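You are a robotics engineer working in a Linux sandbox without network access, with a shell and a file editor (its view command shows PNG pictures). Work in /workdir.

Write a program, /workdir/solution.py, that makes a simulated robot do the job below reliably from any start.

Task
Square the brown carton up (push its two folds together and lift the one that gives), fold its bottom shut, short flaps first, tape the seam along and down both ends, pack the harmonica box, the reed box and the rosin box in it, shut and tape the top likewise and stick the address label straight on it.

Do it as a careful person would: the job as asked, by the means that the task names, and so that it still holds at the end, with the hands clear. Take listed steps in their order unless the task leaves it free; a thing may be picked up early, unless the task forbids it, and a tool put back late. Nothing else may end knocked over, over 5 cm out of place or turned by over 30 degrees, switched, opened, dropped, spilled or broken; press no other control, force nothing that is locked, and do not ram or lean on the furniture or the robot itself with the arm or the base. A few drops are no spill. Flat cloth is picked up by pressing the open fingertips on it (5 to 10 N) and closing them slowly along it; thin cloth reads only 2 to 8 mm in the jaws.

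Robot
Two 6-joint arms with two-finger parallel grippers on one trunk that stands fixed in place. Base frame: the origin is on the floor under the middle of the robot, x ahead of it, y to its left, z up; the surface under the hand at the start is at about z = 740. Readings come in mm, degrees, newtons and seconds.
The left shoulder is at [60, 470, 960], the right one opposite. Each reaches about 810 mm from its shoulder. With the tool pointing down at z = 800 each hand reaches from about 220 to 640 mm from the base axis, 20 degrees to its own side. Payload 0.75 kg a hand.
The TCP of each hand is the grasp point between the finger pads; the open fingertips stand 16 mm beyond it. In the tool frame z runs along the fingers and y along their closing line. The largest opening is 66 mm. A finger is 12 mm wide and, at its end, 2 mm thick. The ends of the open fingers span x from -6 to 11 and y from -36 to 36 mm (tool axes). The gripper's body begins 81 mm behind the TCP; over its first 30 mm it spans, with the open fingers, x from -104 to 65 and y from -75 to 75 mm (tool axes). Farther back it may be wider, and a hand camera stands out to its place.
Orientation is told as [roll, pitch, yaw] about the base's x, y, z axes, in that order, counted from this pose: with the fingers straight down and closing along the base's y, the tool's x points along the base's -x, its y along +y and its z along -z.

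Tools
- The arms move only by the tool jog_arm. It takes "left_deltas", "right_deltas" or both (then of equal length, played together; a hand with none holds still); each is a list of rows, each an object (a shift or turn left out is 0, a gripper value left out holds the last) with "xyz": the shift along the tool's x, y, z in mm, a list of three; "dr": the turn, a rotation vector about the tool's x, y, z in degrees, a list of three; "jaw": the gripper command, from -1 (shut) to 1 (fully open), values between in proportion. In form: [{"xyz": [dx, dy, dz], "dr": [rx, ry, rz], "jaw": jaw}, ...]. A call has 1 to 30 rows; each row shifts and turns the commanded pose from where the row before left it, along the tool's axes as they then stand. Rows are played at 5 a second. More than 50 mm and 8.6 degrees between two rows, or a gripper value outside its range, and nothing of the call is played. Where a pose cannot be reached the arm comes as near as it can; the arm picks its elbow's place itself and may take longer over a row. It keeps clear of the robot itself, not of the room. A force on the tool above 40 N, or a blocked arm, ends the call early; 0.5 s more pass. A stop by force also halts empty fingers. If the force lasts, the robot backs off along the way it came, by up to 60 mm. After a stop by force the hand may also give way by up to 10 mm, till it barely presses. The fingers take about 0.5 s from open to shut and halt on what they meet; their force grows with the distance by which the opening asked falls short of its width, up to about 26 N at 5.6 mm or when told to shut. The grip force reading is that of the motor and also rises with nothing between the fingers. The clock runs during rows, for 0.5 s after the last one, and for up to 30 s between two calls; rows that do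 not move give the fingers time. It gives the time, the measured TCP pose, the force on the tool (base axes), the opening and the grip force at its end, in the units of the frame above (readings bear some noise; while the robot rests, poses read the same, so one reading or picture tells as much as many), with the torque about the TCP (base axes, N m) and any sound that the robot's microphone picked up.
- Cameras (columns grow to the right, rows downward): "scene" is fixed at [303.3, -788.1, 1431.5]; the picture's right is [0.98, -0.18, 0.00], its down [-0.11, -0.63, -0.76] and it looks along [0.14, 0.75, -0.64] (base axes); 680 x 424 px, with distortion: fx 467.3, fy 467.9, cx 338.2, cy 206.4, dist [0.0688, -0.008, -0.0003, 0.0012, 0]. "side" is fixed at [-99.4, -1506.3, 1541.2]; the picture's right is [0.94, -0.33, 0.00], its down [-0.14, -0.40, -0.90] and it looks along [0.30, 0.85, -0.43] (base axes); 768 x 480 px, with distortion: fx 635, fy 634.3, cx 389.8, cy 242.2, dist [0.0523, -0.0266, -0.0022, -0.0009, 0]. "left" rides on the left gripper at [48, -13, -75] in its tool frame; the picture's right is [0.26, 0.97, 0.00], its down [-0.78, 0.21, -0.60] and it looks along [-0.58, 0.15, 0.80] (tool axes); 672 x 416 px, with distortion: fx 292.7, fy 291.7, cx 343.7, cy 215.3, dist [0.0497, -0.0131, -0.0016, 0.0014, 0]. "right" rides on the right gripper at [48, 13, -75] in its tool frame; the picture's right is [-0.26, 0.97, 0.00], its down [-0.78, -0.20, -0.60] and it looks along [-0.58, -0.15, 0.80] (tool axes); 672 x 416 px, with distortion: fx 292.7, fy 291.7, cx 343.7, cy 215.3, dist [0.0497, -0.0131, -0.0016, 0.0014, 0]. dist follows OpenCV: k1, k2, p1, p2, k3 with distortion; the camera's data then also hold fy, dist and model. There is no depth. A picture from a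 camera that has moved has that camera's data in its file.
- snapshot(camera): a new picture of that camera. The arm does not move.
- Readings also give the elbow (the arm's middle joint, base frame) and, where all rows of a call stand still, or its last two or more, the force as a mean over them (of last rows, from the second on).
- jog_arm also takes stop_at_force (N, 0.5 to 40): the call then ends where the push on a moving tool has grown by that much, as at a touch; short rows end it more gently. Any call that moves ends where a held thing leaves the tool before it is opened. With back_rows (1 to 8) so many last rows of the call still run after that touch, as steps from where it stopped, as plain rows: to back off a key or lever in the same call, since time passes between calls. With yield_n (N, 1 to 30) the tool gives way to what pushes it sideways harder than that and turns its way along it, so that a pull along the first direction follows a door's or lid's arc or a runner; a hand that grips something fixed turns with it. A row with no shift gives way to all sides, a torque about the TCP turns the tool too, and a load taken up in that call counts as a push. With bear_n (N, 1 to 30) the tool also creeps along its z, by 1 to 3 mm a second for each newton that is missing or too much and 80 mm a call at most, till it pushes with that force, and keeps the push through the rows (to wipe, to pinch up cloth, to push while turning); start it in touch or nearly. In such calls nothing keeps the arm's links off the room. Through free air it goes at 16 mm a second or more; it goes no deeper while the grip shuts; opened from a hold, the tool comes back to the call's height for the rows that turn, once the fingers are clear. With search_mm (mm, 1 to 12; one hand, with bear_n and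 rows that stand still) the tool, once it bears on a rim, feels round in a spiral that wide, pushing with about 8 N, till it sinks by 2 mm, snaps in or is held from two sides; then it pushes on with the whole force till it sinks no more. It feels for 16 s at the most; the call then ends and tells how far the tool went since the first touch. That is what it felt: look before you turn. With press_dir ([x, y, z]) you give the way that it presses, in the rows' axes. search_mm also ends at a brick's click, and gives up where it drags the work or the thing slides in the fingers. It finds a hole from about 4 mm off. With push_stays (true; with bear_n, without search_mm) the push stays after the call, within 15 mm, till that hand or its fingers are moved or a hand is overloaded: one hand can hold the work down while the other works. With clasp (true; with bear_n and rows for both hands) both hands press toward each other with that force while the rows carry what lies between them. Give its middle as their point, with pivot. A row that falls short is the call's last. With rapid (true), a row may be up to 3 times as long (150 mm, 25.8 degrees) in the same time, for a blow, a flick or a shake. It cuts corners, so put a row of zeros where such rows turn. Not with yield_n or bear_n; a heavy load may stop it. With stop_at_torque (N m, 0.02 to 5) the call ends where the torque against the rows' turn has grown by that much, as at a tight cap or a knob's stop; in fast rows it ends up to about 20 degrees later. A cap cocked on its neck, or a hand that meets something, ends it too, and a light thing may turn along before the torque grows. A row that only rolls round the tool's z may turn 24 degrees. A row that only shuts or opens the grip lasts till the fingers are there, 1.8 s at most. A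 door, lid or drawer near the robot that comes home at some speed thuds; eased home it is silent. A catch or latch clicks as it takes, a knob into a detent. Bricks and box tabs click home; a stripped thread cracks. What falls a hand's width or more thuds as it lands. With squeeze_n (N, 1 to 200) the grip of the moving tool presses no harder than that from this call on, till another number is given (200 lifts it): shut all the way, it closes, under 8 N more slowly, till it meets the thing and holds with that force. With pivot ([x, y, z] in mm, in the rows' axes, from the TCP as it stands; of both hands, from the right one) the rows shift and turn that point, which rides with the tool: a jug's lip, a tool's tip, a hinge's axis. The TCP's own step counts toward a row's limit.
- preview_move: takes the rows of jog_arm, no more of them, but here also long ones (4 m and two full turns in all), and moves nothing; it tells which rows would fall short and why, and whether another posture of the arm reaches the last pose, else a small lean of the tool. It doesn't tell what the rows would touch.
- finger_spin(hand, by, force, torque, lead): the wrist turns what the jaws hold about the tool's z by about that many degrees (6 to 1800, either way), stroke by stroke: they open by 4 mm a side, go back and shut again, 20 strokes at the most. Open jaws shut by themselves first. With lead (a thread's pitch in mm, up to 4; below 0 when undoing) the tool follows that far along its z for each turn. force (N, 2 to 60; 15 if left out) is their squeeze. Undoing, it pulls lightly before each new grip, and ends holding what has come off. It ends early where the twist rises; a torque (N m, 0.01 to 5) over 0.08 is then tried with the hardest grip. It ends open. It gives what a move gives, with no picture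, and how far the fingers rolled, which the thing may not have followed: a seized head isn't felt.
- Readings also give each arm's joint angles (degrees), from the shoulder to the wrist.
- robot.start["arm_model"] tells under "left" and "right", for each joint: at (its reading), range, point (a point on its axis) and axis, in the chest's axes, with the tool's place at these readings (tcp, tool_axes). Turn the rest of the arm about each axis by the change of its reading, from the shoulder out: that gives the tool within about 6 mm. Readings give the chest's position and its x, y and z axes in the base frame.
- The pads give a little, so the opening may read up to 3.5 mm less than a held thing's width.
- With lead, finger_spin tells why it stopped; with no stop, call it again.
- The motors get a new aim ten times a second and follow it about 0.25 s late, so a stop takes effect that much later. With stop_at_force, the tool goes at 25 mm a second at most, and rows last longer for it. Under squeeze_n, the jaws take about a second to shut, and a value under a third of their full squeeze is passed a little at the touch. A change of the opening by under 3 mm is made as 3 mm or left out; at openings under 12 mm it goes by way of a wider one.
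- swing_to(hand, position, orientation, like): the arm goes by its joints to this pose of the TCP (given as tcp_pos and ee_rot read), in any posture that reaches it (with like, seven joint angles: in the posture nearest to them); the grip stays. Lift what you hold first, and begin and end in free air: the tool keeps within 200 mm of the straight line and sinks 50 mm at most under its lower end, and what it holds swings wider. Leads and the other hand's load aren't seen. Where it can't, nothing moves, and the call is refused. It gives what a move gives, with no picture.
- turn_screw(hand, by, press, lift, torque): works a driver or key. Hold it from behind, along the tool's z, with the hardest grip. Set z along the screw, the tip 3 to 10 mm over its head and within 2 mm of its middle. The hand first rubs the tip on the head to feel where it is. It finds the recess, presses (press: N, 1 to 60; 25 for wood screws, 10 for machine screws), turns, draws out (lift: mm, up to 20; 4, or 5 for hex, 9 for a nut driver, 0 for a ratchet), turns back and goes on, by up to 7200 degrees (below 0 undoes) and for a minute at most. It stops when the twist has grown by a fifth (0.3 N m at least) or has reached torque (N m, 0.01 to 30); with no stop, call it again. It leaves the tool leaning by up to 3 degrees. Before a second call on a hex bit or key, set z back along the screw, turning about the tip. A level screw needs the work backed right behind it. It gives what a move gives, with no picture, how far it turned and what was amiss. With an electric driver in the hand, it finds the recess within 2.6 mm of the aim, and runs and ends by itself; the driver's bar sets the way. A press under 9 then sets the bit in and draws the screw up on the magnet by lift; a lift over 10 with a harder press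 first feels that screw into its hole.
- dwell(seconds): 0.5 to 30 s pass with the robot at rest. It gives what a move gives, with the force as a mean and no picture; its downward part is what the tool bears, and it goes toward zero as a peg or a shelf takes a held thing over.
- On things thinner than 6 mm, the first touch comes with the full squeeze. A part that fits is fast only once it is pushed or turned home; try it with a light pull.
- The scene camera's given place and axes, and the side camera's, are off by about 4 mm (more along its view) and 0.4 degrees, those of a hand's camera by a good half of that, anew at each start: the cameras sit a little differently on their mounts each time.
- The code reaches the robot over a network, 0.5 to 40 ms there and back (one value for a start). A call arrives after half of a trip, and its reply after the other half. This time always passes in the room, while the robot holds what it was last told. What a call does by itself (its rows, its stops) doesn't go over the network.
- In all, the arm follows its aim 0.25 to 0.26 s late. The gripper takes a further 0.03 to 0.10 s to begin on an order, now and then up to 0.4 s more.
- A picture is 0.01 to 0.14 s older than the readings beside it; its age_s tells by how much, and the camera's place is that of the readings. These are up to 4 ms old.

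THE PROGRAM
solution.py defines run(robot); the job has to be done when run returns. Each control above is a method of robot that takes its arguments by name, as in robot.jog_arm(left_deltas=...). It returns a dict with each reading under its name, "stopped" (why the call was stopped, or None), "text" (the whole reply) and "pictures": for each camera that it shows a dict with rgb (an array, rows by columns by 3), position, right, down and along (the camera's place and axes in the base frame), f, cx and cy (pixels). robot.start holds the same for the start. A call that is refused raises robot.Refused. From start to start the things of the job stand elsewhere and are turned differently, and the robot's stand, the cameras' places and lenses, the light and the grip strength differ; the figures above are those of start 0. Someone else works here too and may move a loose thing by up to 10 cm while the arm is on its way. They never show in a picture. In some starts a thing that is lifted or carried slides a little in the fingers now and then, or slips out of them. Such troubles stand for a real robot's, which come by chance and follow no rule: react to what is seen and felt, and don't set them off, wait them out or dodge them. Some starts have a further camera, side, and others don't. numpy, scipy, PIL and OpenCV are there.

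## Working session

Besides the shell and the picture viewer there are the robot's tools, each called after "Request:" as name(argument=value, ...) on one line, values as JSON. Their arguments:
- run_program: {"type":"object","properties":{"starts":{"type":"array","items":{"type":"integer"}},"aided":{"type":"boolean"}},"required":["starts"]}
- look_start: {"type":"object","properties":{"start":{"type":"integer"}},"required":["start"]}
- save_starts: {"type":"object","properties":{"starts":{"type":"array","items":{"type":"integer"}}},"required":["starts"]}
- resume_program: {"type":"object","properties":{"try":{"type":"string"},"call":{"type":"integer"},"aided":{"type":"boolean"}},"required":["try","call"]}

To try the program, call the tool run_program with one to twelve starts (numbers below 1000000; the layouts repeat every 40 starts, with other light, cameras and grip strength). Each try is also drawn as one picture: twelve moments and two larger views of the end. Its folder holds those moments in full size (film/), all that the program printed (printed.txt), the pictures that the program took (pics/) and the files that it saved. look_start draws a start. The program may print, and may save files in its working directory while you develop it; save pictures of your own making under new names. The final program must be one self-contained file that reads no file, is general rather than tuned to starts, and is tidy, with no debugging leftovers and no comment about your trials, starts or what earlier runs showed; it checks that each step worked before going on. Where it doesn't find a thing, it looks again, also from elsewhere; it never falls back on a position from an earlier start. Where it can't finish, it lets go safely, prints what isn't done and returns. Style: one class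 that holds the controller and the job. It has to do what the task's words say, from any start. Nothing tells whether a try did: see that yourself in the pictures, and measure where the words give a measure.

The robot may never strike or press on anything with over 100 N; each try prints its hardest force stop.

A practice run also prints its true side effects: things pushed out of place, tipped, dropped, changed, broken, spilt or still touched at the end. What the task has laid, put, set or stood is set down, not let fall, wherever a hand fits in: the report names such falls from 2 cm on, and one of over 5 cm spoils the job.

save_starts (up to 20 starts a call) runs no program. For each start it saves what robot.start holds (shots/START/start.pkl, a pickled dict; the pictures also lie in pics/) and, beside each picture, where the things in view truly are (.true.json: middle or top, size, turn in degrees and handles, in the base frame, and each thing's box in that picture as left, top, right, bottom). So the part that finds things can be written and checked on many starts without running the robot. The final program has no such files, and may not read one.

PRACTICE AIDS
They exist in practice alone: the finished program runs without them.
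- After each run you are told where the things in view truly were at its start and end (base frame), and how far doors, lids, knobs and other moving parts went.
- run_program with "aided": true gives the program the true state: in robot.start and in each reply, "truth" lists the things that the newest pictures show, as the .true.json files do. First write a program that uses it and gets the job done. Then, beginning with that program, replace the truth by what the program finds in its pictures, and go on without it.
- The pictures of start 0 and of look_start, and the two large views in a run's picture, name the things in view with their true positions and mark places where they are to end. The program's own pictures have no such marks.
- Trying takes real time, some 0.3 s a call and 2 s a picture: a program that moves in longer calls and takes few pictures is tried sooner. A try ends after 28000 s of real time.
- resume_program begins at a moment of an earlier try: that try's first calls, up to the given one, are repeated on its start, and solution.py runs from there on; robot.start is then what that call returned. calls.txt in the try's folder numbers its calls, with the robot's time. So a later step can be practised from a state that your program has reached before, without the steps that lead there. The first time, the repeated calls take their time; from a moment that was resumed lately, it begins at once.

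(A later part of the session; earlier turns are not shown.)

```bash
cd /workdir/work/src; cat 00_head.py 10_geom.py 20_ctl.py
```

```text
"""Squares a flat carton, tapes its bottom, packs three boxes, tapes its top and labels it."""
import itertools
import math
from types import SimpleNamespace

import cv2
import numpy as np
from scipy.optimize import least_squares
from scipy.spatial.transform import Rotation

# Lengths are in mm, angles in degrees. A pose is a pair (position, axes as columns).
TABLE = 740.0
LEFT, RIGHT = HANDS = ("left", "right")
SIDE = {LEFT: -1, RIGHT: 1}
SHOULDER = {LEFT: np.array([60.0, 470, 960]), RIGHT: np.array([60.0, -470, 960])}
UPPER_ARM, FOREARM, HAND, ELBOW_OFFSET = 305.9, 300.0, 199.8, 11.31
LIMITS = np.array([[-175.0, 175], [-104, 70], [2, 178], [-175, 175], [-105, 126], [-175, 175]])
FRICTION_LAG = np.array([0.27, 0.5, 0.48, 0.15, 0.15, 0.33])
SOFTNESS = np.array([0.8, 0.32, 0.31, 0.7, 0.4, 2.5])  # degrees that a joint gives for each N m
FLANGE = np.array([[0.0, 0, 1], [0, 1, 0], [-1, 0, 0]])
DOWN = np.diag([-1.0, 1, -1])
UP = np.array([0.0, 0, 1])
OPENING = 66.0
# Half sizes of the squared carton: along its seam, across it, up its walls and up to the edges of its open flaps.
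LENGTH, BREADTH, WALL, TALL = 123.5, 88.5, 50.5, 137.0
ITEMS = {"reed box": (85, 52, 26), "harmonica box": (115, 40, 30), "rosin box": (55, 45, 28)}
# The tape gun in its own frame, x from its handle to its nose: its roller's middle, and all of it as balls.
ROLLER = np.array([141.5, -49.5, 0])
GUN = np.array([(x, -16.5, 0, 19) for x in (-140, -110, -80)] + [(38, 9.5, 0, 58), (100, -30, 0, 32), (141.5, -49.5, 0, 27)])


def vec(*values):
    return np.array(values, float)


def unit(v):
    return np.asarray(v, float) / np.linalg.norm(v)


def sin(angle):
    return math.sin(math.radians(angle))


def cos(angle):
    return math.cos(math.radians(angle))


def wrap(angle, period=360):
    return (angle + period / 2) % period - period / 2


def heading(v):
    return math.degrees(math.atan2(v[1], v[0]))


def rx(a):
    return np.array([[1, 0, 0], [0, cos(a), -sin(a)], [0, sin(a), cos(a)]])


def ry(a):
    return np.array([[cos(a), 0, sin(a)], [0, 1, 0], [-sin(a), 0, cos(a)]])


def rz(a):
    return np.array([[cos(a), -sin(a), 0], [sin(a), cos(a), 0], [0, 0, 1]])


def turn(rotvec):
    return cv2.Rodrigues(np.radians(np.asarray(rotvec, float)))[0]


def turn_between(a, b):
    """The rotation vector that takes axes a to axes b, told in a."""
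    return np.degrees(Rotation.from_matrix(a.T @ b).as_rotvec())


def lean(azimuth, tilt, roll=0):
    """Tool axes that point down, leaned by tilt toward azimuth and rolled about the fingers."""
    return rz(azimuth) @ ry(-tilt) @ DOWN @ rz(roll)


def tip_at(point, axes):
    """The pose that puts the shut fingertips over a point, their lowest corner at its height."""
    low = min(axes[2] @ vec(x, y, 16) for x in (-5, 9) for y in (-2, 2))
    middle = axes @ vec(2, 0, 16)
    return np.asarray(point, float) - vec(middle[0], middle[1], low), axes


def touching(point, axes, toward):
    """The pose in which the shut fingertips, coming toward a face, meet it at a point."""
    corner = vec(2, 0, 16) + np.clip(5 * axes.T @ toward, -1, 1) * (7, 2, 0)
    return point - axes @ corner, axes


def give(hand, q, force, point):
    """How far the soft joints turn under a force on a point of the tool."""
    (tcp, axes), elbow, wrist, joints = linkage(hand, q)
    levers = tcp + axes @ point - np.array([SHOULDER[hand]] * 2 + [elbow] + [wrist] * 3)
    return SOFTNESS * np.sum(np.cross(levers / 1000, force) * joints, axis=1)


def pressing(hand, pose, force, point=(0, 0, 16)):
    """The pose to aim at so that the soft arm, held at this pose, pushes with this force at a point of the tool."""
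    for q in inverse(hand, pose):
        return forward(hand, q + give(hand, q, force, point))
    return pose


def shifted(pose, by):
    return pose[0] + by, pose[1]


def backed(pose, by):
    """The pose drawn back along the fingers."""
    return shifted(pose, -by * pose[1][:, 2])


def placed(frame, pose):
    """A pose that is told in a frame, in the frame's own terms."""
    return frame[0] + frame[1] @ pose[0], frame[1] @ pose[1]


def seen_from(frame, pose):
    """A pose as it is told in a frame."""
    return (pose[0] - frame[0]) @ frame[1], frame[1].T @ pose[1]


def camera_pose(picture):
    axes = np.column_stack([picture["right"], picture["down"], picture["along"]])
    return vec(*picture["position"]), Rotation.from_matrix(axes).as_matrix()


def linkage(hand, q):
    """TCP pose, elbow, wrist and the axes of the six joints."""
    s = SIDE[hand]
    waist = rz(s * q[0])
    elbow = SHOULDER[hand] + UPPER_ARM * (waist @ ry(q[1] + ELBOW_OFFSET))[:, 2]
    fore = waist @ ry(q[1] + q[2] - 90)
    wrist = elbow + FOREARM * fore[:, 0]
    bent = fore @ rx(s * q[3]) @ ry(q[4])
    axes = bent @ rx(s * q[5]) @ FLANGE
    joints = [s * UP, waist[:, 1], waist[:, 1], s * fore[:, 0], bent[:, 1], s * bent[:, 0]]
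    return (wrist + HAND * axes[:, 2], axes), elbow, wrist, joints


def forward(hand, q):
    return linkage(hand, q)[0]


def inverse(hand, pose):
    """The joint angles, within their limits, that reach a pose: none, one or two sets."""
    s = SIDE[hand]
    w = pose[0] - HAND * pose[1][:, 2] - SHOULDER[hand]
    reach, out = np.linalg.norm(w), math.hypot(w[0], w[1])
    if not 120 < reach < UPPER_ARM + FOREARM - 1:
        return []
    upper = math.degrees(math.atan2(out, w[2])
                         - math.acos((UPPER_ARM ** 2 + reach ** 2 - FOREARM ** 2) / (2 * UPPER_ARM * reach)))
    slope = math.degrees(math.atan2(UPPER_ARM * cos(upper) - w[2], out - UPPER_ARM * sin(upper)))
    m = (rz(heading(w)) @ ry(slope)).T @ pose[1] @ FLANGE.T
    bend = math.degrees(math.acos(min(1, max(-1, m[0, 0]))))
    first, last = heading((-m[2, 0], m[1, 0])), heading((m[0, 2], m[0, 1]))
    arm = (s * heading(w), upper - ELBOW_OFFSET, slope + 90 - upper + ELBOW_OFFSET)
    both = (vec(*arm, s * first, bend, s * last), vec(*arm, s * wrap(first + 180), -bend, s * wrap(last + 180)))
    return [q for q in both if slack(q) >= 0]


def slack(q):
    """How far the joints are from their limits."""
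    return min((q - LIMITS[:, 0]).min(), (LIMITS[:, 1] - q).min())


def sag(hand, q):
    """How far the arm's own weight bends each of its soft joints."""
    (tcp, axes), elbow, wrist, joints = linkage(hand, q)
    mass = tcp - axes @ vec(30, 0, 100)
    arms = [(elbow + wrist + mass) / 3 - SHOULDER[hand], (wrist + mass) / 2 - elbow] + [mass - wrist] * 3
    levers = [(j[1] * a[0] - j[0] * a[1]) / 1000 for j, a in zip(joints[1:], arms)]
    return vec(0, *levers) * (0, 3.0, 2.1, 4.5, 2.2, 2.5)


def distance(a, b):
    """The least distance between two sets of balls (x, y, z, radius)."""
    return (np.linalg.norm(a[:, None, :3] - b[:, :3], axis=2) - a[:, 3:] - b[:, 3]).min()


def part(ways, first, last=None):
    return {hand: poses[first:last] for hand, poses in ways.items()}


def block(middle, size, yaw=0):
    """An obstacle: a box standing upright."""
    return vec(*middle), rz(yaw), vec(*size) / 2


def lattice(xs, ys, zs, radius=4):
    return [(*p, radius) for p in itertools.product(xs, ys, zs)]


# The gripper as balls (x, y, z, radius) in the tool frame.
GRIPPER = np.array(
    lattice((-16, 16), np.linspace(-72, 72, 7), (-77, -96)) + lattice((-113, -88, -64), (-20, 20), (-97, -134))
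    + lattice((48, 62), (-28, 0, 28), (-74, -89)) + lattice((-24, 26), (-26, 26), (-48,))
    + lattice((-8,), (0,), (-112,), 34) + lattice((0,), (0,), (-145, -175, -205), 37), float)
FINGER = np.array([(2, 1, 10, 6), (2, 5, -6, 11), (2, 11, -26, 17)], float)


class Packer:
    """Drives the two arms, finds the things in the pictures and does the job."""

    def __init__(self, robot):
        self.robot = robot
        self.last = dict(robot.start)
        self.random = np.random.default_rng(0)
        self.offset = {h: np.zeros(6) for h in HANDS}  # true joint angles minus read ones
        self.bias = {h: np.zeros(6) for h in HANDS}  # where the joints rest beyond what sag() tells
        self.play = {h: np.zeros(6) for h in HANDS}  # the way each joint last moved
        self.burden = {h: (0, np.zeros(3)) for h in HANDS}  # the weight that a hand carries, and its middle
        self.aimed = {h: self.joints(h) for h in HANDS}
        self.command = {h: forward(h, self.drive(h, self.aimed[h], 0)) for h in HANDS}
        self.anchored = {h: False for h in HANDS}  # whether the robot is known to hold self.command
        self.load = {h: np.zeros((0, 4)) for h in HANDS}  # what a hand carries, as balls
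        self.mount = {h: seen_from(self.pose(h), camera_pose(robot.start["pictures"][h])) for h in HANDS}
        self.room = {"table": block((500, 0, TABLE - 200), (2000, 3000, 400)),
                     "shelf": block((-100, 0, 690), (580, 1300, 290)),
                     "wall": block((500, 900, 1000), (3000, 500, 2000))}

    # ---- Moving the arms

    def call(self, name, **arguments):
        reply = getattr(self.robot, name)(**arguments)
        self.last.update(reply)
        return reply

    def joints(self, hand):
        return np.delete(vec(*self.last[hand + "_joint angles"]), 2) + self.offset[hand]

    def pose(self, hand):
        """Where the tool is: its reading, corrected by the joints' offsets."""
        q = self.joints(hand)
        (p0, axes0), (p1, axes1) = forward(hand, q - self.offset[hand]), forward(hand, q)
        roll, pitch, yaw = self.last[hand + "_ee_rot"]
        return self.last[hand + "_tcp_pos"] + p1 - p0, axes1 @ axes0.T @ rz(yaw) @ ry(pitch) @ rx(roll) @ DOWN

    def goal(self, hand):
        return forward(hand, self.aimed[hand])

    def miss(self, hand):
        """How far something keeps the tool from its goal."""
        return self.pose(hand)[0] - self.goal(hand)[0]

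    def gap(self, hand):
        return self.last[hand + "_finger_gap"]

    def drive(self, hand, q, play):
        """The joint command under which the arm comes to rest at q."""
        weight, middle = self.burden[hand]
        return (q - self.offset[hand] - self.bias[hand] - sag(hand, q) + FRICTION_LAG * play
                + give(hand, q, weight * UP, middle))

    def play_joints(self, paths, hold=0, **options):
        """Plays equally long lists of joint angles, one a hand. Raises if the robot stops them."""
        paths = {h: list(qs) + [qs[-1]] * hold for h, qs in paths.items()}
        for first in range(0, len(next(iter(paths.values()))), 30):
            rows = {}
            for hand, qs in paths.items():
                rows[hand + "_deltas"] = []
                for q in qs[first:first + 30]:
                    self.play[hand] = np.clip(self.play[hand] + (q - self.aimed[hand]) * 4, -1, 1)
                    (p0, axes0), (p1, axes1) = self.command[hand], forward(hand, self.drive(hand, q, self.play[hand]))
                    rows[hand + "_deltas"].append({"xyz": (axes0.T @ (p1 - p0)).tolist(),
                                                   "dr": turn_between(axes0, axes1).tolist()})
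                    self.command[hand], self.aimed[hand] = (p1, axes1), q
            try:
                stopped = self.call("jog_arm", **rows, **options)["stopped"]
            except self.robot.Refused as refusal:
                stopped = str(refusal)
            if stopped:
                for hand in paths:
                    self.aimed[hand], self.play[hand], self.anchored[hand] = self.joints(hand), np.zeros(6), False
                    self.command[hand] = forward(hand, self.drive(hand, self.aimed[hand], 0))
                raise RuntimeError("a move was stopped: " + stopped)

    def chain(self, ways, begin, step, angle):
        """Joint angles, a list a hand, from begin along lists of poses in straight lines and small steps. Also gives
        the places of the poses in these lists. None where a pose can't be reached without a jump."""
        paths, marks = {h: [begin[h]] for h in ways}, [0]
        for k in range(len(next(iter(ways.values())))):
            starts = {h: forward(h, paths[h][-1]) for h in ways}
            moves = {h: (ways[h][k][0] - p, turn_between(axes, ways[h][k][1])) for h, (p, axes) in starts.items()}
            full = 1 / math.ceil(max(max(np.linalg.norm(d) / step, np.linalg.norm(w) / angle, 1) - 1e-6
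                                     for d, w in moves.values()))
            done, stride = 0, full
            while done < 1 - 1e-6:
                share, found = min(done + stride, 1), {}
                for h, (p, axes) in starts.items():
                    pose = p + share * moves[h][0], axes @ turn(share * moves[h][1])
                    found[h] = next((q for q in inverse(h, pose) if np.abs(q - paths[h][-1]).max() < 2 * angle + 4), None)
                if any(q is None for q in found.values()):
                    stride /= 2
                    if stride < full / 10:
                        return None
                    continue
                done, stride = share, min(2 * stride, full)
                for h in ways:
                    paths[h].append(found[h])
            marks.append(len(paths[h]) - 1)
        return paths, marks

    def follow(self, ways, step=20, angle=5, **options):
        """Takes one hand or both along lists of poses in straight lines."""
        found = self.chain(ways, self.aimed, step, angle)
        if not found:
            raise RuntimeError("a pose is out of reach")
        self.play_joints({h: path[1:] for h, path in found[0].items()}, **options)

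    def go(self, hand, *poses, **options):
        self.follow({hand: poses}, **options)

    def nudge(self, hand, by, **options):
        self.go(hand, shifted(self.goal(hand), by), **options)

    def settle(self, poses, rounds=2, limit=20):
        """Brings the tools' points to these poses against light loads, by aiming beyond them."""
        for _ in range(rounds):
            beyond = {h: self.goal(h)[0] - self.pose(h)[0] for h in poses}
            if max(np.linalg.norm(self.pose(h)[0] - pose[0]) for h, pose in poses.items()) < 1:
                break
            self.follow({h: [shifted(pose, np.clip(beyond[h], -limit, limit))] for h, pose in poses.items()}, step=6, hold=1)

    def grip(self, gaps, **options):
        """Sets the opening of one hand or both."""
        self.call("jog_arm", **{h + "_deltas": [{"jaw": 2 * g / OPENING - 1}] * 3 for h, g in gaps.items()}, **options)

    def learn(self, hand):
        """In free air: takes what the arm is off its goal into the next commands."""
        self.bias[hand] += 0.6 * np.clip(self.joints(hand) - self.aimed[hand], -3, 3)

    def anchor(self, hand):
        """In free air: tells the robot the command outright, as rows only add to it."""
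        q = self.drive(hand, self.aimed[hand], self.play[hand])
        position, axes = forward(hand, q)
        angles = Rotation.from_matrix(axes @ DOWN.T).as_euler("xyz", degrees=True)
        try:
            reply = self.call("swing_to", hand=hand, position=position.tolist(), orientation=angles.tolist(),
                              like=np.insert(q, 2, 0).tolist())
        except self.robot.Refused:
            return
        self.command[hand], self.anchored[hand] = (position, axes), not reply["stopped"]

    # ---- Keeping clear of things

    def balls(self, hand, q, gap=None):
        """The arm and what it carries as balls (x, y, z, radius) in the base frame."""
        (tcp, axes), elbow, wrist, _ = linkage(hand, q)
        finger = FINGER + (0, (self.gap(hand) if gap is None else gap) / 2, 0, 0)
        tool = np.vstack([finger, finger * (1, -1, 1, 1), GRIPPER, self.load[hand]])
        tool[:, :3] = tcp + tool[:, :3] @ axes.T
        links = np.vstack([np.linspace(wrist, elbow, 7), np.linspace(elbow, SHOULDER[hand], 6)[1:]])
        return np.vstack([tool, np.column_stack([links, np.full(len(links), 45)])])

    def clearance(self, hand, q, ignore=(), other=None, fingers=True, gap=None):
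        """The least distance from the arm to the room, to its own upper part and to the other arm's balls."""
        balls = self.balls(hand, q, gap)[0 if fingers else 2 * len(FINGER):]
        nearest = []
        for name, (middle, axes, half) in self.room.items():
            if name not in ignore:
                out = np.abs((balls[:, :3] - middle) @ axes) - half
                depth = np.linalg.norm(np.maximum(out, 0), axis=1) + np.minimum(out.max(axis=1), 0)
                nearest.append((depth - balls[:, 3]).min())
        column = [(*SHOULDER[h][:2], z, 85) for h in HANDS for z in (860, 930)]
        nearest.append(distance(balls[:-12], np.vstack([balls[-5:], column])) - 10)
        if other is not None:
            nearest.append(distance(balls, other) - 10)
        return min(nearest)

    def other_arm(self, hand):
        other = LEFT if hand == RIGHT else RIGHT
        return self.balls(other, self.aimed[other])

    def leg(self, hand, a, b):
        """Joint angles from a to b in steps that fit a row. The forearm doesn't roll while the wrist is straight."""
        corners = [a, b]
        if a[4] * b[4] < 0:
            straight = a + (b - a) * a[4] / (a[4] - b[4])
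            corners[1:1] = [straight + (end - straight) * min(1, 12 / abs(end[4])) * (1, 1, 1, 0, 1, 1) for end in (a, b)]
        path = []
        for a, b in zip(corners, corners[1:]):
            tcps = np.array([forward(hand, q)[0] for q in np.linspace(a, b, 5)])
            d = np.abs(b - a)
            n = math.ceil(max(4 * np.linalg.norm(np.diff(tcps, axis=0), axis=1).max() / 35,
                              (d[0] + abs((b - a)[1:3].sum()) + d[3:].sum()) / 8, d.max() / 7, 1))
            path += list(np.linspace(a, b, n + 1)[1:])
        return path

    def route(self, hand, target):
        """A path of joint angles through free air to target."""
        start, other = self.aimed[hand], self.other_arm(hand)
        ends = [(forward(hand, q)[0], self.clearance(hand, q, other=other) - 3) for q in (start, target)]

        def clear(q):
            tcp = forward(hand, q)[0]
            need = min([30] + [room + 0.15 * np.linalg.norm(tcp - place) for place, room in ends])
            return self.clearance(hand, q, other=other) >= need

        def free(a, b):
            path = self.leg(hand, a, b)
            return all(clear(q) for q in path[3::4]) and all(clear(q) for q in path)

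        def cost(way):
            return sum(np.abs((b - a) * (2, 2, 1.5, 1, 1, 0.7)).max() for a, b in zip(way, way[1:]))

        def raised(q):
            return [c for rise in (60, 150) for c in inverse(hand, shifted(forward(hand, q), rise * UP))
                    if np.abs(c - q).max() < 60 and abs(c[4]) > 15]

        trees, ways = ([[start]], [[target]]), [[start, target]] if free(start, target) else []
        for attempt in range(400):
            if ways and (attempt > 12 or len(ways[0]) == 2):
                break
            mine, theirs = trees[attempt % 2], trees[1 - attempt % 2]
            if attempt < 2:
                tries = raised(mine[0][0])
            else:
                mix, spread = self.random.random(), min(1 + attempt / 30, 3)
                tries = [start + mix * (target - start) + vec(0, -12, -8, 0, 0, 0)
                         + spread * self.random.normal(0, (12, 12, 12, 25, 25, 25))]
            for q in tries:
                if slack(q) < 6 or abs(q[4]) < 15 or q[1] + ELBOW_OFFSET + 25 < -q[2] / 2 or not clear(q):
                    continue
                joined = [next((way for way in sorted(tree, key=lambda w: cost([w[-1], q]))[:3] if free(way[-1], q)), None)
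                          for tree in (mine, theirs)]
                for tree, way in zip((mine, theirs), joined):
                    if way:
                        tree.append(way + [q])
                if all(joined):
                    ways.append((joined[0] + [q] + joined[1][::-1])[::1 - 2 * (attempt % 2)])
        if not ways:
            raise RuntimeError(f"the {hand} arm finds no free way")
        way = min(ways, key=cost)
        return [q for a, b in zip(way, way[1:]) for q in self.leg(hand, a, b)]

    def travel(self, hand, target):
        """Takes the arm through free air to these joint angles."""
        for _ in range(3):
            self.play_joints({hand: self.route(hand, target)})
            if np.abs(self.joints(hand) - target).max() < 12:
                if not self.anchored[hand]:
                    self.anchor(hand)
                self.learn(hand)
                return
            self.aimed[hand] = min(inverse(hand, self.goal(hand)), key=lambda q: np.abs(q - self.joints(hand)).max())
        raise RuntimeError(f"the {hand} arm doesn't get where it is sent")

    def rate(self, hand, poses, ignore=(), gap=None, other=None):
        """The best way to hold the arm along poses, as a score and the joint angles at each; under 0 it won't do."""
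        best = (-1000, None)
        if not all(inverse(hand, pose) for pose in poses):
            return best
        for first in inverse(hand, poses[0]):
            found = self.chain({hand: poses[1:]}, {hand: first}, 60, 15)
            if not found:
                continue
            path = found[0][hand]
            ease = min(min(slack(q) - 4, abs(q[4]) - 10, (q[2] - 26) * 0.7) for q in path)
            if ease > 0:
                room = min(self.clearance(hand, q, ignore, other, False, gap) for q in path)
                ease = min(ease, room - 3, self.clearance(hand, first, (), other, True, gap) - 5)
            score = ease if ease < 0 else min(ease, 25) + 10 / (1 + np.abs(first - self.aimed[hand]).max() / 100)
            best = max(best, (score, [path[k] for k in found[1]]), key=lambda entry: entry[0])
        return best

    def choose(self, hand, way, options, **checks):
        """Of the options, the one whose poses way(*option) suit the arm best, and the joint angles to begin with."""
        rated = [(*self.rate(hand, way(*option), **checks), option) for option in options]
        score, path, option = max(rated, key=lambda entry: entry[0])
        self.note(hand, "chooses", option, "score %.0f" % score)
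        if score < 0:
            raise RuntimeError(f"the {hand} hand has no room or reach for the next move")
        return option, path[0]

    def ready_both(self, way, options, common=((),), **checks):
        """Takes both arms to the beginning of those poses way(hand, *common option, *own option) that suit them best
        and keep them apart, and gives these."""
        def rated(hand, shared):
            entries = [(*self.rate(hand, way(hand, *shared, *own), **checks), (*shared, *own)) for own in options[hand]]
            return [(score, path, option, [self.balls(hand, q) for q in path])
                    for score, path, option in sorted(entries, key=lambda entry: -entry[0])[:8] if score >= 0]

        def merit(pair):
            room = min(distance(a, b) for a, b in zip(pair[0][3], pair[1][3]))
            return min(pair[0][0], pair[1][0], room - 5) + 0.01 * (pair[0][0] + pair[1][0])

        pairs = [pair for shared in common for pair in itertools.product(rated(LEFT, shared), rated(RIGHT, shared))]
        best = max(pairs, key=merit, default=None)
        if best is None or merit(best) < 0:
            raise RuntimeError("the two hands have no room or reach for the next move")
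        self.note("both choose", best[0][2], best[1][2], "score %.0f" % merit(best))
        for hand, entry in zip(HANDS, best):
            self.travel(hand, entry[1][0])
        return {hand: way(hand, *entry[2]) for hand, entry in zip(HANDS, best)}

    def look(self, hand, target, views):
        """Points a hand's camera at target from the best of views: azimuth, tilt and distance of its line of sight."""
        place, axes = self.mount[hand]

        def way(azimuth, tilt, reach, roll):
            sight = lean(azimuth, tilt, roll)
            tool = sight @ rz(90) @ axes.T
            return [(target - reach * sight[:, 2] - tool @ place, tool)]

        _, q = self.choose(hand, way, [(*view, roll) for view in views for roll in (0, 45, -45, 90, -90, 180)], other=self.other_arm(hand))
        self.travel(hand, q)
        return self.call("snapshot", camera=hand)
```

```bash
cd /workdir/work/src; cat 50_square.py 52_stand.py 55_clasp.py 58_pack.py 60_fold.py 70_tape.py
```

```text
    # ---- Squaring the carton

    def square_up(self, fold, yaw, shift, over=138):
        """Opens the flat carton whose left fold is at fold, its tube along yaw, and sets its creases square."""
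        axes = rz(yaw)

        def at(x, y, z):
            return vec(*fold, TABLE) + axes @ vec(x, y, z)

        def stop(roll, push=0.35, slid=0, back=0, up=0):
            """The left fingertips on the table against the left fold."""
            return tip_at(at(-14 * push, 2 - 10 * push - slid + back, up - 4), lean(yaw - 85, 33 + slid / 3.5, roll))

        def poke(angle, push, back=0, up=0):
            """The right fingertips' corner against the right fold, which is raised by angle."""
            tool = lean(yaw + np.interp(angle, (10, 45), (65, 80)), np.interp(angle, (10, 50), (40, 45)))
            return tip_at(at(-6 * push, -240 - 171 * cos(angle) + 26 * push * cos(angle / 2) - back,
                             171 * sin(angle) - 26 * push * sin(angle / 2) + up - 0.5), tool)

        def fork(roll, angle, slid=0, push=0.35, back=0, up=0):
            """The open right fingers astride the raised fold."""
            tool = lean(yaw + 90, 18, roll)
            lower = vec(0, -240 - slid - 170 * cos(angle) - 3 * sin(angle) + 20 * cos(max(angle, 72)) / sin(max(angle, 72)),
                        170 * sin(angle) - 14)
            upright = np.interp(angle, (70, 82), (0, 1))
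            press = ((1 - upright) * 26 * push * vec(-0.2, cos(angle / 2), -0.35 * sin(angle / 2))
                     + upright * vec(0, 1, -7))
            return at(*lower + press + vec(0, 33 * cos(18) - back, 33 * sin(18) + up)) - tool @ vec(2, 0, 16), tool

        self.grip({LEFT: 0, RIGHT: 0})
        (roll,), q = self.choose(LEFT, lambda r: [stop(r, 0, 0, 12, 40), stop(r, 0, 0, 12, 4), stop(r, 0, shift, 0, 4)],
                                 [(90,), (-90,)], ignore=("carton",))
        self.travel(LEFT, q)
        _, q = self.choose(RIGHT, lambda: [poke(0, 0, 14, 40), poke(0, 0), poke(30, 0), poke(65, 0)], [()], ignore=("carton",))
        self.travel(RIGHT, q)
        self.follow({LEFT: [stop(roll, 0, 0, 12), stop(roll, 0)], RIGHT: [poke(0, 0, 14), poke(0, 0)]}, step=6)
        self.show("in")
        angles = [0, 4, 8, 16, 25, 35, 45, 55, 65, 55, 45, 35, 25]
        pushes = np.interp(angles, (8, 25), (1.2, 0.3))
        self.follow({LEFT: [stop(roll, p) for p in pushes], RIGHT: [poke(a, p) for a, p in zip(angles, pushes)]}, step=8)
        self.go(RIGHT, poke(25, 0, 20, 8), step=8)
        self.go(RIGHT, poke(25, 0, 30, 60))
        self.show("free")
        rest = self.truth["left wall"]["now"]
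        self.grip({RIGHT: OPENING})
        (twist,), q = self.choose(RIGHT, lambda r: [fork(r, rest, 0, 0, 30, 60), fork(r, rest, 0, 0, 25, 8), fork(r, 45), fork(r, 70),
                                                    fork(r, 70, shift), fork(r, 100, shift), fork(r, over, shift)],
                                  [(90,), (-90,)], ignore=("carton",))
        self.travel(RIGHT, q)
        self.go(RIGHT, fork(twist, rest, 0, 0, 25, 8))
        self.go(RIGHT, fork(twist, rest, 0, 0, 0, 3), *[fork(twist, a) for a in np.linspace(rest, 70, 10)[1:]], step=8)
        self.show("70")
        self.follow({LEFT: [stop(roll, 0, shift, 0, 4)], RIGHT: [fork(twist, 70, shift)]}, step=8)
        self.show("shift")
        self.go(RIGHT, *[fork(twist, a, shift) for a in (76, 82, 87)], step=8)
        lead, moved = 0, 0
        for _ in range(3):
            self.show("87")
            moved = (self.miss(LEFT) @ axes)[1] + 2
            lead = moved - (self.miss(RIGHT) @ axes)[1]
            self.go(RIGHT, fork(twist, 87, shift - lead), step=8)
        self.show("87"); self.save("s1")
        self.follow({LEFT: [stop(roll, 0, shift, 30, 20), stop(roll, 0, shift, 90, 70)],
                     RIGHT: [fork(twist, 92, shift - lead), fork(twist, 100, shift - (lead + moved) / 2)]}, step=10)
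        shift -= moved
        self.show("100")
        self.go(LEFT, stop(roll, 0, shift, 210, 190))
        self.go(RIGHT, *[fork(twist, a, shift) for a in (104, 110)], step=8)
        self.show("110")
        slide = lambda a: shift + max(0, 170 * (cos(110) - cos(a)))
        self.go(RIGHT, *[fork(twist, a, slide(a)) for a in np.linspace(110, over, 8)], step=6)
        shift = slide(over)
        self.show("over")
        for _ in range(2):
            self.call("dwell", seconds=30)
        self.show("dwelt")
        self.go(RIGHT, *[fork(twist, a, shift) for a in np.linspace(over, 88, 10)], fork(twist, 88, shift, 0, 20, 45), step=8)
        self.show("free"); self.save("s2")

    def stand_up(self, middle, yaw, place, new_yaw):
        """Takes the lying tube by its upper near flap and stands it at place, that end up."""
        def tipped(pitch, lift):
            """The tube pitched up over its far lower edge, which is drawn to its place on the way."""
            late = max(pitch, 60)
            frame = rz(yaw + (late - 60) / 30 * wrap(new_yaw - yaw))
            first = vec(*middle, 0) + rz(yaw) @ vec(0, -TALL, 0)
            last = vec(*place, 0) + frame @ (vec(0, -BREADTH, 0) + rx(90 - late) @ vec(0, 2 * BREADTH, 2 * TALL))
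            axes = frame @ rx(90 - pitch)
            centre = first + min(pitch / 50, 1) * (last - first) - axes @ vec(0, BREADTH, TALL)
            return vec(*centre[:2], TABLE + BREADTH * cos(pitch) + TALL * sin(pitch) + lift), axes

        def hold(box, along, tilt, roll, back=0):
            tool = lean(0, tilt, roll)
            flap = placed(box, (vec(0, BREADTH - 2, WALL), rx(-8)))
            return placed(flap, (vec(along, 0, TALL - WALL - 11) - back * tool[:, 2], tool))

        track = [tipped(*step) for step in ((0, 0), (10, 2), (20, 3), (30, 4), (40, 6), (50, 8), (60, 8), (68, 5), (76, 4), (84, 3), (90, 0))]

        def way(*option):
            return [hold(track[0], *option, 50), *[hold(box, *option) for box in track], hold(track[-1], *option, 50)]

        self.grip({LEFT: 48})
        option, q = self.choose(LEFT, way, [(*spot, roll) for spot in ((-55, 50), (-70, 40), (-70, 30)) for roll in (0, 180)], ignore=("carton",))
        self.travel(LEFT, q)
        poses = way(*option)
        self.go(LEFT, poses[1], step=10)
        self.show("at")
        self.grip({LEFT: 0})
        for k in (3, 5, 7, 9, 11):
            self.go(LEFT, *poses[k - 1:k + 1], step=10, angle=3)
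            self.show("tip")
        self.grip({LEFT: 40})
        self.go(LEFT, poses[-1], step=10)
        self.show("free")

    # ---- Turning the carton over

    def turn_over(self, top, new_top, squeeze=10):
        """Clasps the short walls between the open fingertips and rolls the taped carton over on the way to new_top."""
        first, last = vec(*top[0][:2], top[0][2] - 64), vec(*new_top[0][:2], TABLE + 64)
        yaw, swing = heading(top[1][:, 0]), turn_between(top[1], new_top[1])[2]

        def clasp(hand, sense, roll, share, height, force=squeeze, off=0):
            middle = first + share * (last - first) + height * UP
            box = middle, rz(yaw + share * swing) @ rx(sense * 180 * share)
            inward = vec(-SIDE[hand], 0, 0)
            pose = touching(-(LENGTH + off) * inward, lean(90 + 90 * SIDE[hand], 90 - 30 * cos(180 * share), roll), inward)
            return pressing(hand, placed(box, pose), force * box[1] @ inward)

        def way(*option):
            return [clasp(*option, 0, 30, 0, 30), clasp(*option, 0, 0, 0, 4), clasp(*option, 0, 0), clasp(*option, 0, 50),
                    *[clasp(*option, share, 50 + 50 * min(2 * share, 1)) for share in np.linspace(0, 1, 9)[1:]],
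                    clasp(*option, 1, 15), clasp(*option, 1, -2), clasp(*option, 1, 0, 0, 6), clasp(*option, 1, 40, 0, 30)]

        self.grip({h: OPENING for h in HANDS})
        ways = self.ready_both(way, {h: [(0,), (180,)] for h in HANDS}, [(1,), (-1,)], ignore=("carton",))
        self.follow(part(ways, 1, 3), step=6)
        self.show("clasp")
        for k in range(3, 13, 2):
            self.follow(part(ways, k, k + 2), step=10, angle=4)
            self.show("over")
        self.follow(part(ways, -3), step=5)
        self.show("free")

    def slide(self, top, new_top, squeeze=10):
        """Clasps the upright carton and slides it to new_top."""
        yaw, swing = heading(top[1][:, 0]), turn_between(top[1], new_top[1])[2]

        def clasp(hand, roll, share, force=squeeze, off=0):
            box = top[0] + share * (new_top[0] - top[0]), rz(yaw + share * swing)
            inward = vec(-SIDE[hand], 0, 0)
            pose = touching(-(LENGTH + off) * inward + (max(off, 0) - 50) * UP, lean(90 + 90 * SIDE[hand], 55, roll), inward)
            return pressing(hand, placed(box, pose), force * box[1] @ inward)

        def way(*option):
            return [clasp(*option, 0, 0, 35), clasp(*option, 0, 0, 4), *[clasp(*option, share) for share in (0, 0.5, 1)],
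                    clasp(*option, 1, 0, 4), clasp(*option, 1, 0, 35)]

        self.grip({h: OPENING for h in HANDS})
        ways = self.ready_both(way, {h: [(0,), (180,)] for h in HANDS}, ignore=("carton",))
        self.follow(part(ways, 1, -2), step=6)
        self.show("slid")
        self.follow(part(ways, -2), step=6)
        self.show("free")

    # ---- Moving the small boxes

    def carry(self, hand, name, frame, routes):
        """Takes the box that lies at frame and sets it down along the best of routes: lists of its poses."""
        size = ITEMS[name]
        self.room.pop(name, None)

        def grasp(tilt, roll):
            return tip_at((0, 0, 8 - size[2] / 2), lean(0, tilt, roll))

        def score(poses, gap):
            return self.rate(hand, poses, gap=gap, other=self.other_arm(hand))

        plans = []
        for hold in itertools.starmap(grasp, itertools.product((0, 12, -12, 22, -22, 40, -40), (0, 180))):
            tool = placed(frame, hold)
            first, path = score([shifted(tool, 70 * UP), tool], OPENING)
            for route in routes if first > 0 else ():
                poses = [placed(pose, hold) for pose in route]
                second, later = score(poses, size[1] + 10)
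                if second > 0:
                    plans.append((min(first, second) + 0.05 * (first + second), path[0], tool, later[0], poses, hold, route))
        if not plans:
            raise RuntimeError(f"the {hand} hand finds no way to move the {name}")
        merit, q, tool, later, poses, hold, route = max(plans, key=lambda plan: plan[0])
        self.note(name, hold[1][:, 2], "score %.0f" % merit)
        self.grip({hand: OPENING})
        self.travel(hand, q)
        self.go(hand, shifted(tool, 30 * UP))
        self.settle({hand: shifted(tool, 30 * UP)})
        self.nudge(hand, -30 * UP, step=8)
        self.grip({hand: 0}, squeeze_n=10)
        self.show("gripped", ("scene",))
        self.load[hand] = np.array([(*seen_from(hold, (vec(x, 0, 0), np.eye(3)))[0], size[1] / 2)
                                    for x in np.linspace(size[1] - size[0], size[0] - size[1], 3) / 2])
        self.go(hand, shifted(tool, 70 * UP), step=10)
        self.travel(hand, later)
        self.settle({hand: poses[0]})
        beyond = self.goal(hand)[0] - poses[0][0]
        poses = [shifted(pose, beyond) for pose in poses]
        self.go(hand, *poses[1:-1], step=12)
        self.go(hand, poses[-1], step=5)
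        self.show("down", ("scene",))
        self.grip({hand: size[1] + 8}, squeeze_n=200)
        self.load[hand] = np.zeros((0, 4))
        self.go(hand, *poses[-2::-1], step=12)
        self.show("out", ("scene",))
        return route[-1]

    def pack(self, top, frames):
        """Sets the two long boxes side by side in the middle of the carton and the small one across them."""
        for k, (x, y) in enumerate(((1, 0), (-1, 0), (0, 1), (0, -1))):
            self.room[f"side {k}"] = block(placed(top, (vec(x * LENGTH, y * BREADTH, -8) - 2 * vec(x, y, 0), np.eye(3)))[0],
                                           (4 + 243 * abs(y), 4 + 173 * abs(x), 188), heading(top[1][:, 0]))
        del self.room["carton"]
        for name, side, level in (("reed box", 1, 0), ("harmonica box", -1, 0), ("rosin box", 0, 29)):
            _, width, height = ITEMS[name]
            rest = level - 95 + width / 2 * sin(15 * abs(side)) + height / 2 * cos(15 * side)
            steps = [(0, 135, 0), (0, 20, 0), (0, -40 + level, 0), (28, -48 + level, 15), (28, rest, 15)]
            routes = [[placed(top, (vec(0, y * side, z), rx(roll * side) @ rz(about))) for y, z, roll in steps] for about in (0, 180)]
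            self.carry(LEFT, name, frames[name], routes)
        for k in range(4):
            del self.room[f"side {k}"]

    # ---- Folding the flaps

    def fold_short(self, top, over=150):
        """Folds in both short flaps of the opening top, so far and for so long that they spring back to level."""
        def push(hand, angle, roll, back=0):
            end = SIDE[hand]
            normal = vec(end * cos(angle), 0, sin(angle))
            point = vec(end * 120, 0, -3.5) + 64 * vec(-end * sin(angle), 0, cos(angle)) + (3.5 + back) * normal
            tool = lean(90 + 90 * end, np.interp(angle, (95, 150), (42, 8)), roll)
            return placed(top, touching(point, tool, -normal))

        def way(hand, roll):
            return [shifted(push(hand, 0, roll, 15), 45 * UP), push(hand, 0, roll, 12),
                    *[push(hand, a, roll) for a in np.linspace(0, over, 10)],
                    push(hand, 120, roll, 5), push(hand, 95, roll, 10), backed(push(hand, 90, roll, 30), 70)]

        self.grip({h: 0 for h in HANDS})
        ways = self.ready_both(way, {h: [(0,), (180,)] for h in HANDS}, ignore=("carton",))
        self.follow(part(ways, 1, -3), step=8)
        for seconds in (4, 8, 16):
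            self.settle({h: ways[h][-4] for h in HANDS})
            self.call("dwell", seconds=seconds)
        self.show("dwelt", ("scene",))
        self.follow(part(ways, -3), step=12)
        self.show("free")

    def fold_long(self, top, side, angle=80):
        """Takes a long flap by its left edge and turns it in, pressing the carton on the table meanwhile."""
        def pinch(angle, tilt, roll, back=0):
            flap = placed(top, (vec(0, side * (BREADTH - 1.75), 0), rx(side * angle)))
            return placed(flap, (vec(-LENGTH + 14 - back, 0, 64), lean(0, tilt, roll)))

        angles = np.linspace(0, angle, 9)

        def way(*option):
            return [pinch(0, *option, 55), *[pinch(a, *option) for a in angles], pinch(0.5 * angle, *option),
                    pinch(0.5 * angle, *option, 55)]

        self.grip({LEFT: 36})
        option, q = self.choose(LEFT, way, itertools.product((85, 75), (0, 180)), ignore=("carton",))
        self.travel(LEFT, q)
        self.go(LEFT, pinch(0, *option), step=8)
        self.show("at")
        self.grip({LEFT: 0})
        self.show("pinched")
        forces = np.interp(angles, (0, 20, 45, 80), (8, 9, 5, 2.5))
        for a, f in zip(angles, forces):
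            self.go(LEFT, pressing(LEFT, pinch(a, *option), -f * UP, (0, 0, 0)), step=8)
            self.show("%d" % a, ("scene",))
        self.go(LEFT, *[pinch(a, *option) for a in (0.75 * angle, 0.5 * angle)], step=8)
        self.grip({LEFT: 36})
        self.go(LEFT, way(*option)[-1], step=10)
        self.show("free")

    def hold_shut(self, top, force=14):
        """Presses the near long flap down with the right hand, then both with the open left fingers astride the seam."""
        def helper(tilt, roll, angle, back=0):
            normal = vec(0, -cos(angle), sin(angle))
            point = vec(70, 1.75 - BREADTH, 0) + 58 * vec(0, sin(angle), cos(angle)) + (1.75 + back) * normal
            return placed(top, touching(point, lean(90, tilt, roll), -normal))

        def press(tilt, roll, height, force=0):
            pose = placed(top, tip_at((-75, np.interp(height, (5, 52), (0, 13)), 2 + height), lean(0, tilt, roll)))
            return pressing(LEFT, pose, -force * UP)

        def way(hand, *option):
            if hand == LEFT:
                return [press(*option, 95)] * 6 + [press(*option, height) for height in (52, 25, 0)]
            return [shifted(helper(*option, 30, 20), 35 * UP), *[helper(*option, a) for a in (35, 50, 65, 78, 88, 88, 88, 88)]]

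        self.grip({LEFT: OPENING, RIGHT: 0})
        ways = self.ready_both(way, {LEFT: list(itertools.product((35, 45), (0, 180))),
                                     RIGHT: list(itertools.product((25, 40), (0, 180)))}, ignore=("carton",))
        self.follow(part(ways, 1, 6), step=8)
        self.settle({RIGHT: ways[RIGHT][5]})
        self.show("near")
        self.go(LEFT, *ways[LEFT][6:], step=8)
        self.go(LEFT, pressing(LEFT, ways[LEFT][-1], -force * UP), step=6)
        self.show("both")
        self.nudge(RIGHT, 60 * UP)
        self.show("held")

    # ---- Taping

    def take_gun(self, gun):
        """Takes the gun, which lies on its side in the frame gun, by its handle."""
        self.on_gun = vec(-38, -16.5, -3), lean(0, 45, 180)
        grasp = placed(gun, self.on_gun)
        self.grip({RIGHT: 50})
        _, q = self.choose(RIGHT, lambda: [shifted(grasp, 70 * UP), grasp], [()], ignore=("gun",))
        self.travel(RIGHT, q)
        self.go(RIGHT, shifted(grasp, 35 * UP))
        self.go(RIGHT, grasp, step=8)
        self.settle({RIGHT: grasp})
        self.show("at gun")
        self.grip({RIGHT: 0})
        self.burden[RIGHT] = 4.5, vec(25, -17, 26)
        self.load[RIGHT] = np.column_stack([(GUN[:, :3] - self.on_gun[0]) @ self.on_gun[1], GUN[:, 3]])
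        self.go(RIGHT, shifted(grasp, 30 * UP), shifted(grasp, 150 * UP), step=8)
        del self.room["gun"]
        self.show("lifted")

    def rolling(self, top, x, z, pitch, force=(0, 0), y=0):
        """The right hand's pose with the gun's roller at x along the seam and z over the flaps, pushing with force."""
        axes = ry(pitch) @ rx(90)
        pose = placed(placed(top, (vec(x, y, z) - axes @ ROLLER, axes)), self.on_gun)
        return pressing(RIGHT, pose, top[1] @ vec(force[0], 0, force[1]), (ROLLER - self.on_gun[0]) @ self.on_gun[1])

    def tape(self, top):
        """With the left hand on the shut flaps: tapes up the right end, along the seam and down the left end."""
        end = LENGTH + 11
        first = [(end + 30, -55, 88), (end, -55, 88), (end, -55, 88, (-5, 0)), (end, -5, 88, (-5, 0)), (end, 4, 86, (-2.5, 0)),
                 (end - 7, 15, 84), (LENGTH - 12, 14, 80, (0, -3)), (LENGTH - 25, 14, 80, (0, -6)), (5, 14, 80, (0, -6))]
        second = [(20 - LENGTH, 14, 66, (0, -6)), (-LENGTH - 4, 13, 56, (0, -3)), (-end - 9, 6, 45), (-end - 7, -6, 36),
                  (-end, -10, 32, (5, 0)), (-end, -56, 32, (5, 0))]
        cut = [(-end - 2, -56, 48), (-end - 10, -56, 66), (-end - 60, -40, 70), (-end - 60, 50, 70)]
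        first, second, cut = ([self.rolling(top, *step) for step in steps] for steps in (first, second, cut))

        def aside(azimuth, tilt, roll, height=0):
            return placed(top, tip_at((-10, 60 + height / 2, 2 + height), lean(azimuth, tilt, roll)))

        _, q = self.choose(RIGHT, lambda: first + second + cut, [()], ignore=("carton",))
        self.travel(RIGHT, q)
        self.settle({RIGHT: first[0]})
        self.go(RIGHT, *first[1:3], step=5, hold=2)
        self.show("on"); self.roller(top)
        self.go(RIGHT, *first[3:], step=6)
        self.show("half"); self.roller(top)
        self.go(LEFT, shifted(self.pose(LEFT), 15 * UP), placed(top, tip_at((-130, 30, 60), lean(-10, 45, 0))), step=10)
        self.grip({LEFT: 0})
        option, q = self.choose(LEFT, lambda *o: [aside(*o, 30), aside(*o)], itertools.product((-45, -60, -75), (50, 60), (0, 180)),
                                ignore=("carton",), other=self.other_arm(LEFT))
        self.travel(LEFT, q)
        self.go(LEFT, aside(*option), pressing(LEFT, aside(*option), -12 * UP), step=6)
        self.save("t1")
        self.go(RIGHT, *second, step=6)
        self.show("second", ("side",)); self.roller(top)
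        for pose in cut:
            self.go(RIGHT, pose, step=10); self.roller(top)
        self.go(LEFT, aside(*option, 50), step=10)
        self.show("free")

    def return_gun(self, gun):
        grasp = placed(gun, self.on_gun)
        _, q = self.choose(RIGHT, lambda: [shifted(grasp, 90 * UP), shifted(grasp, 45 * UP)], [()])
        self.travel(RIGHT, q)
        self.go(RIGHT, shifted(grasp, 20 * UP))
        self.go(RIGHT, grasp, step=5)
        self.burden[RIGHT], self.load[RIGHT] = (0, np.zeros(3)), np.zeros((0, 4))
        self.go(RIGHT, grasp, hold=1)
        self.show("down")
        self.grip({RIGHT: 50})
        self.go(RIGHT, shifted(grasp, 70 * UP), step=10)
        self.room["gun"] = block(gun[0], (307, 125, 58), heading(gun[1][:, 0]))
        self.show("back")
```

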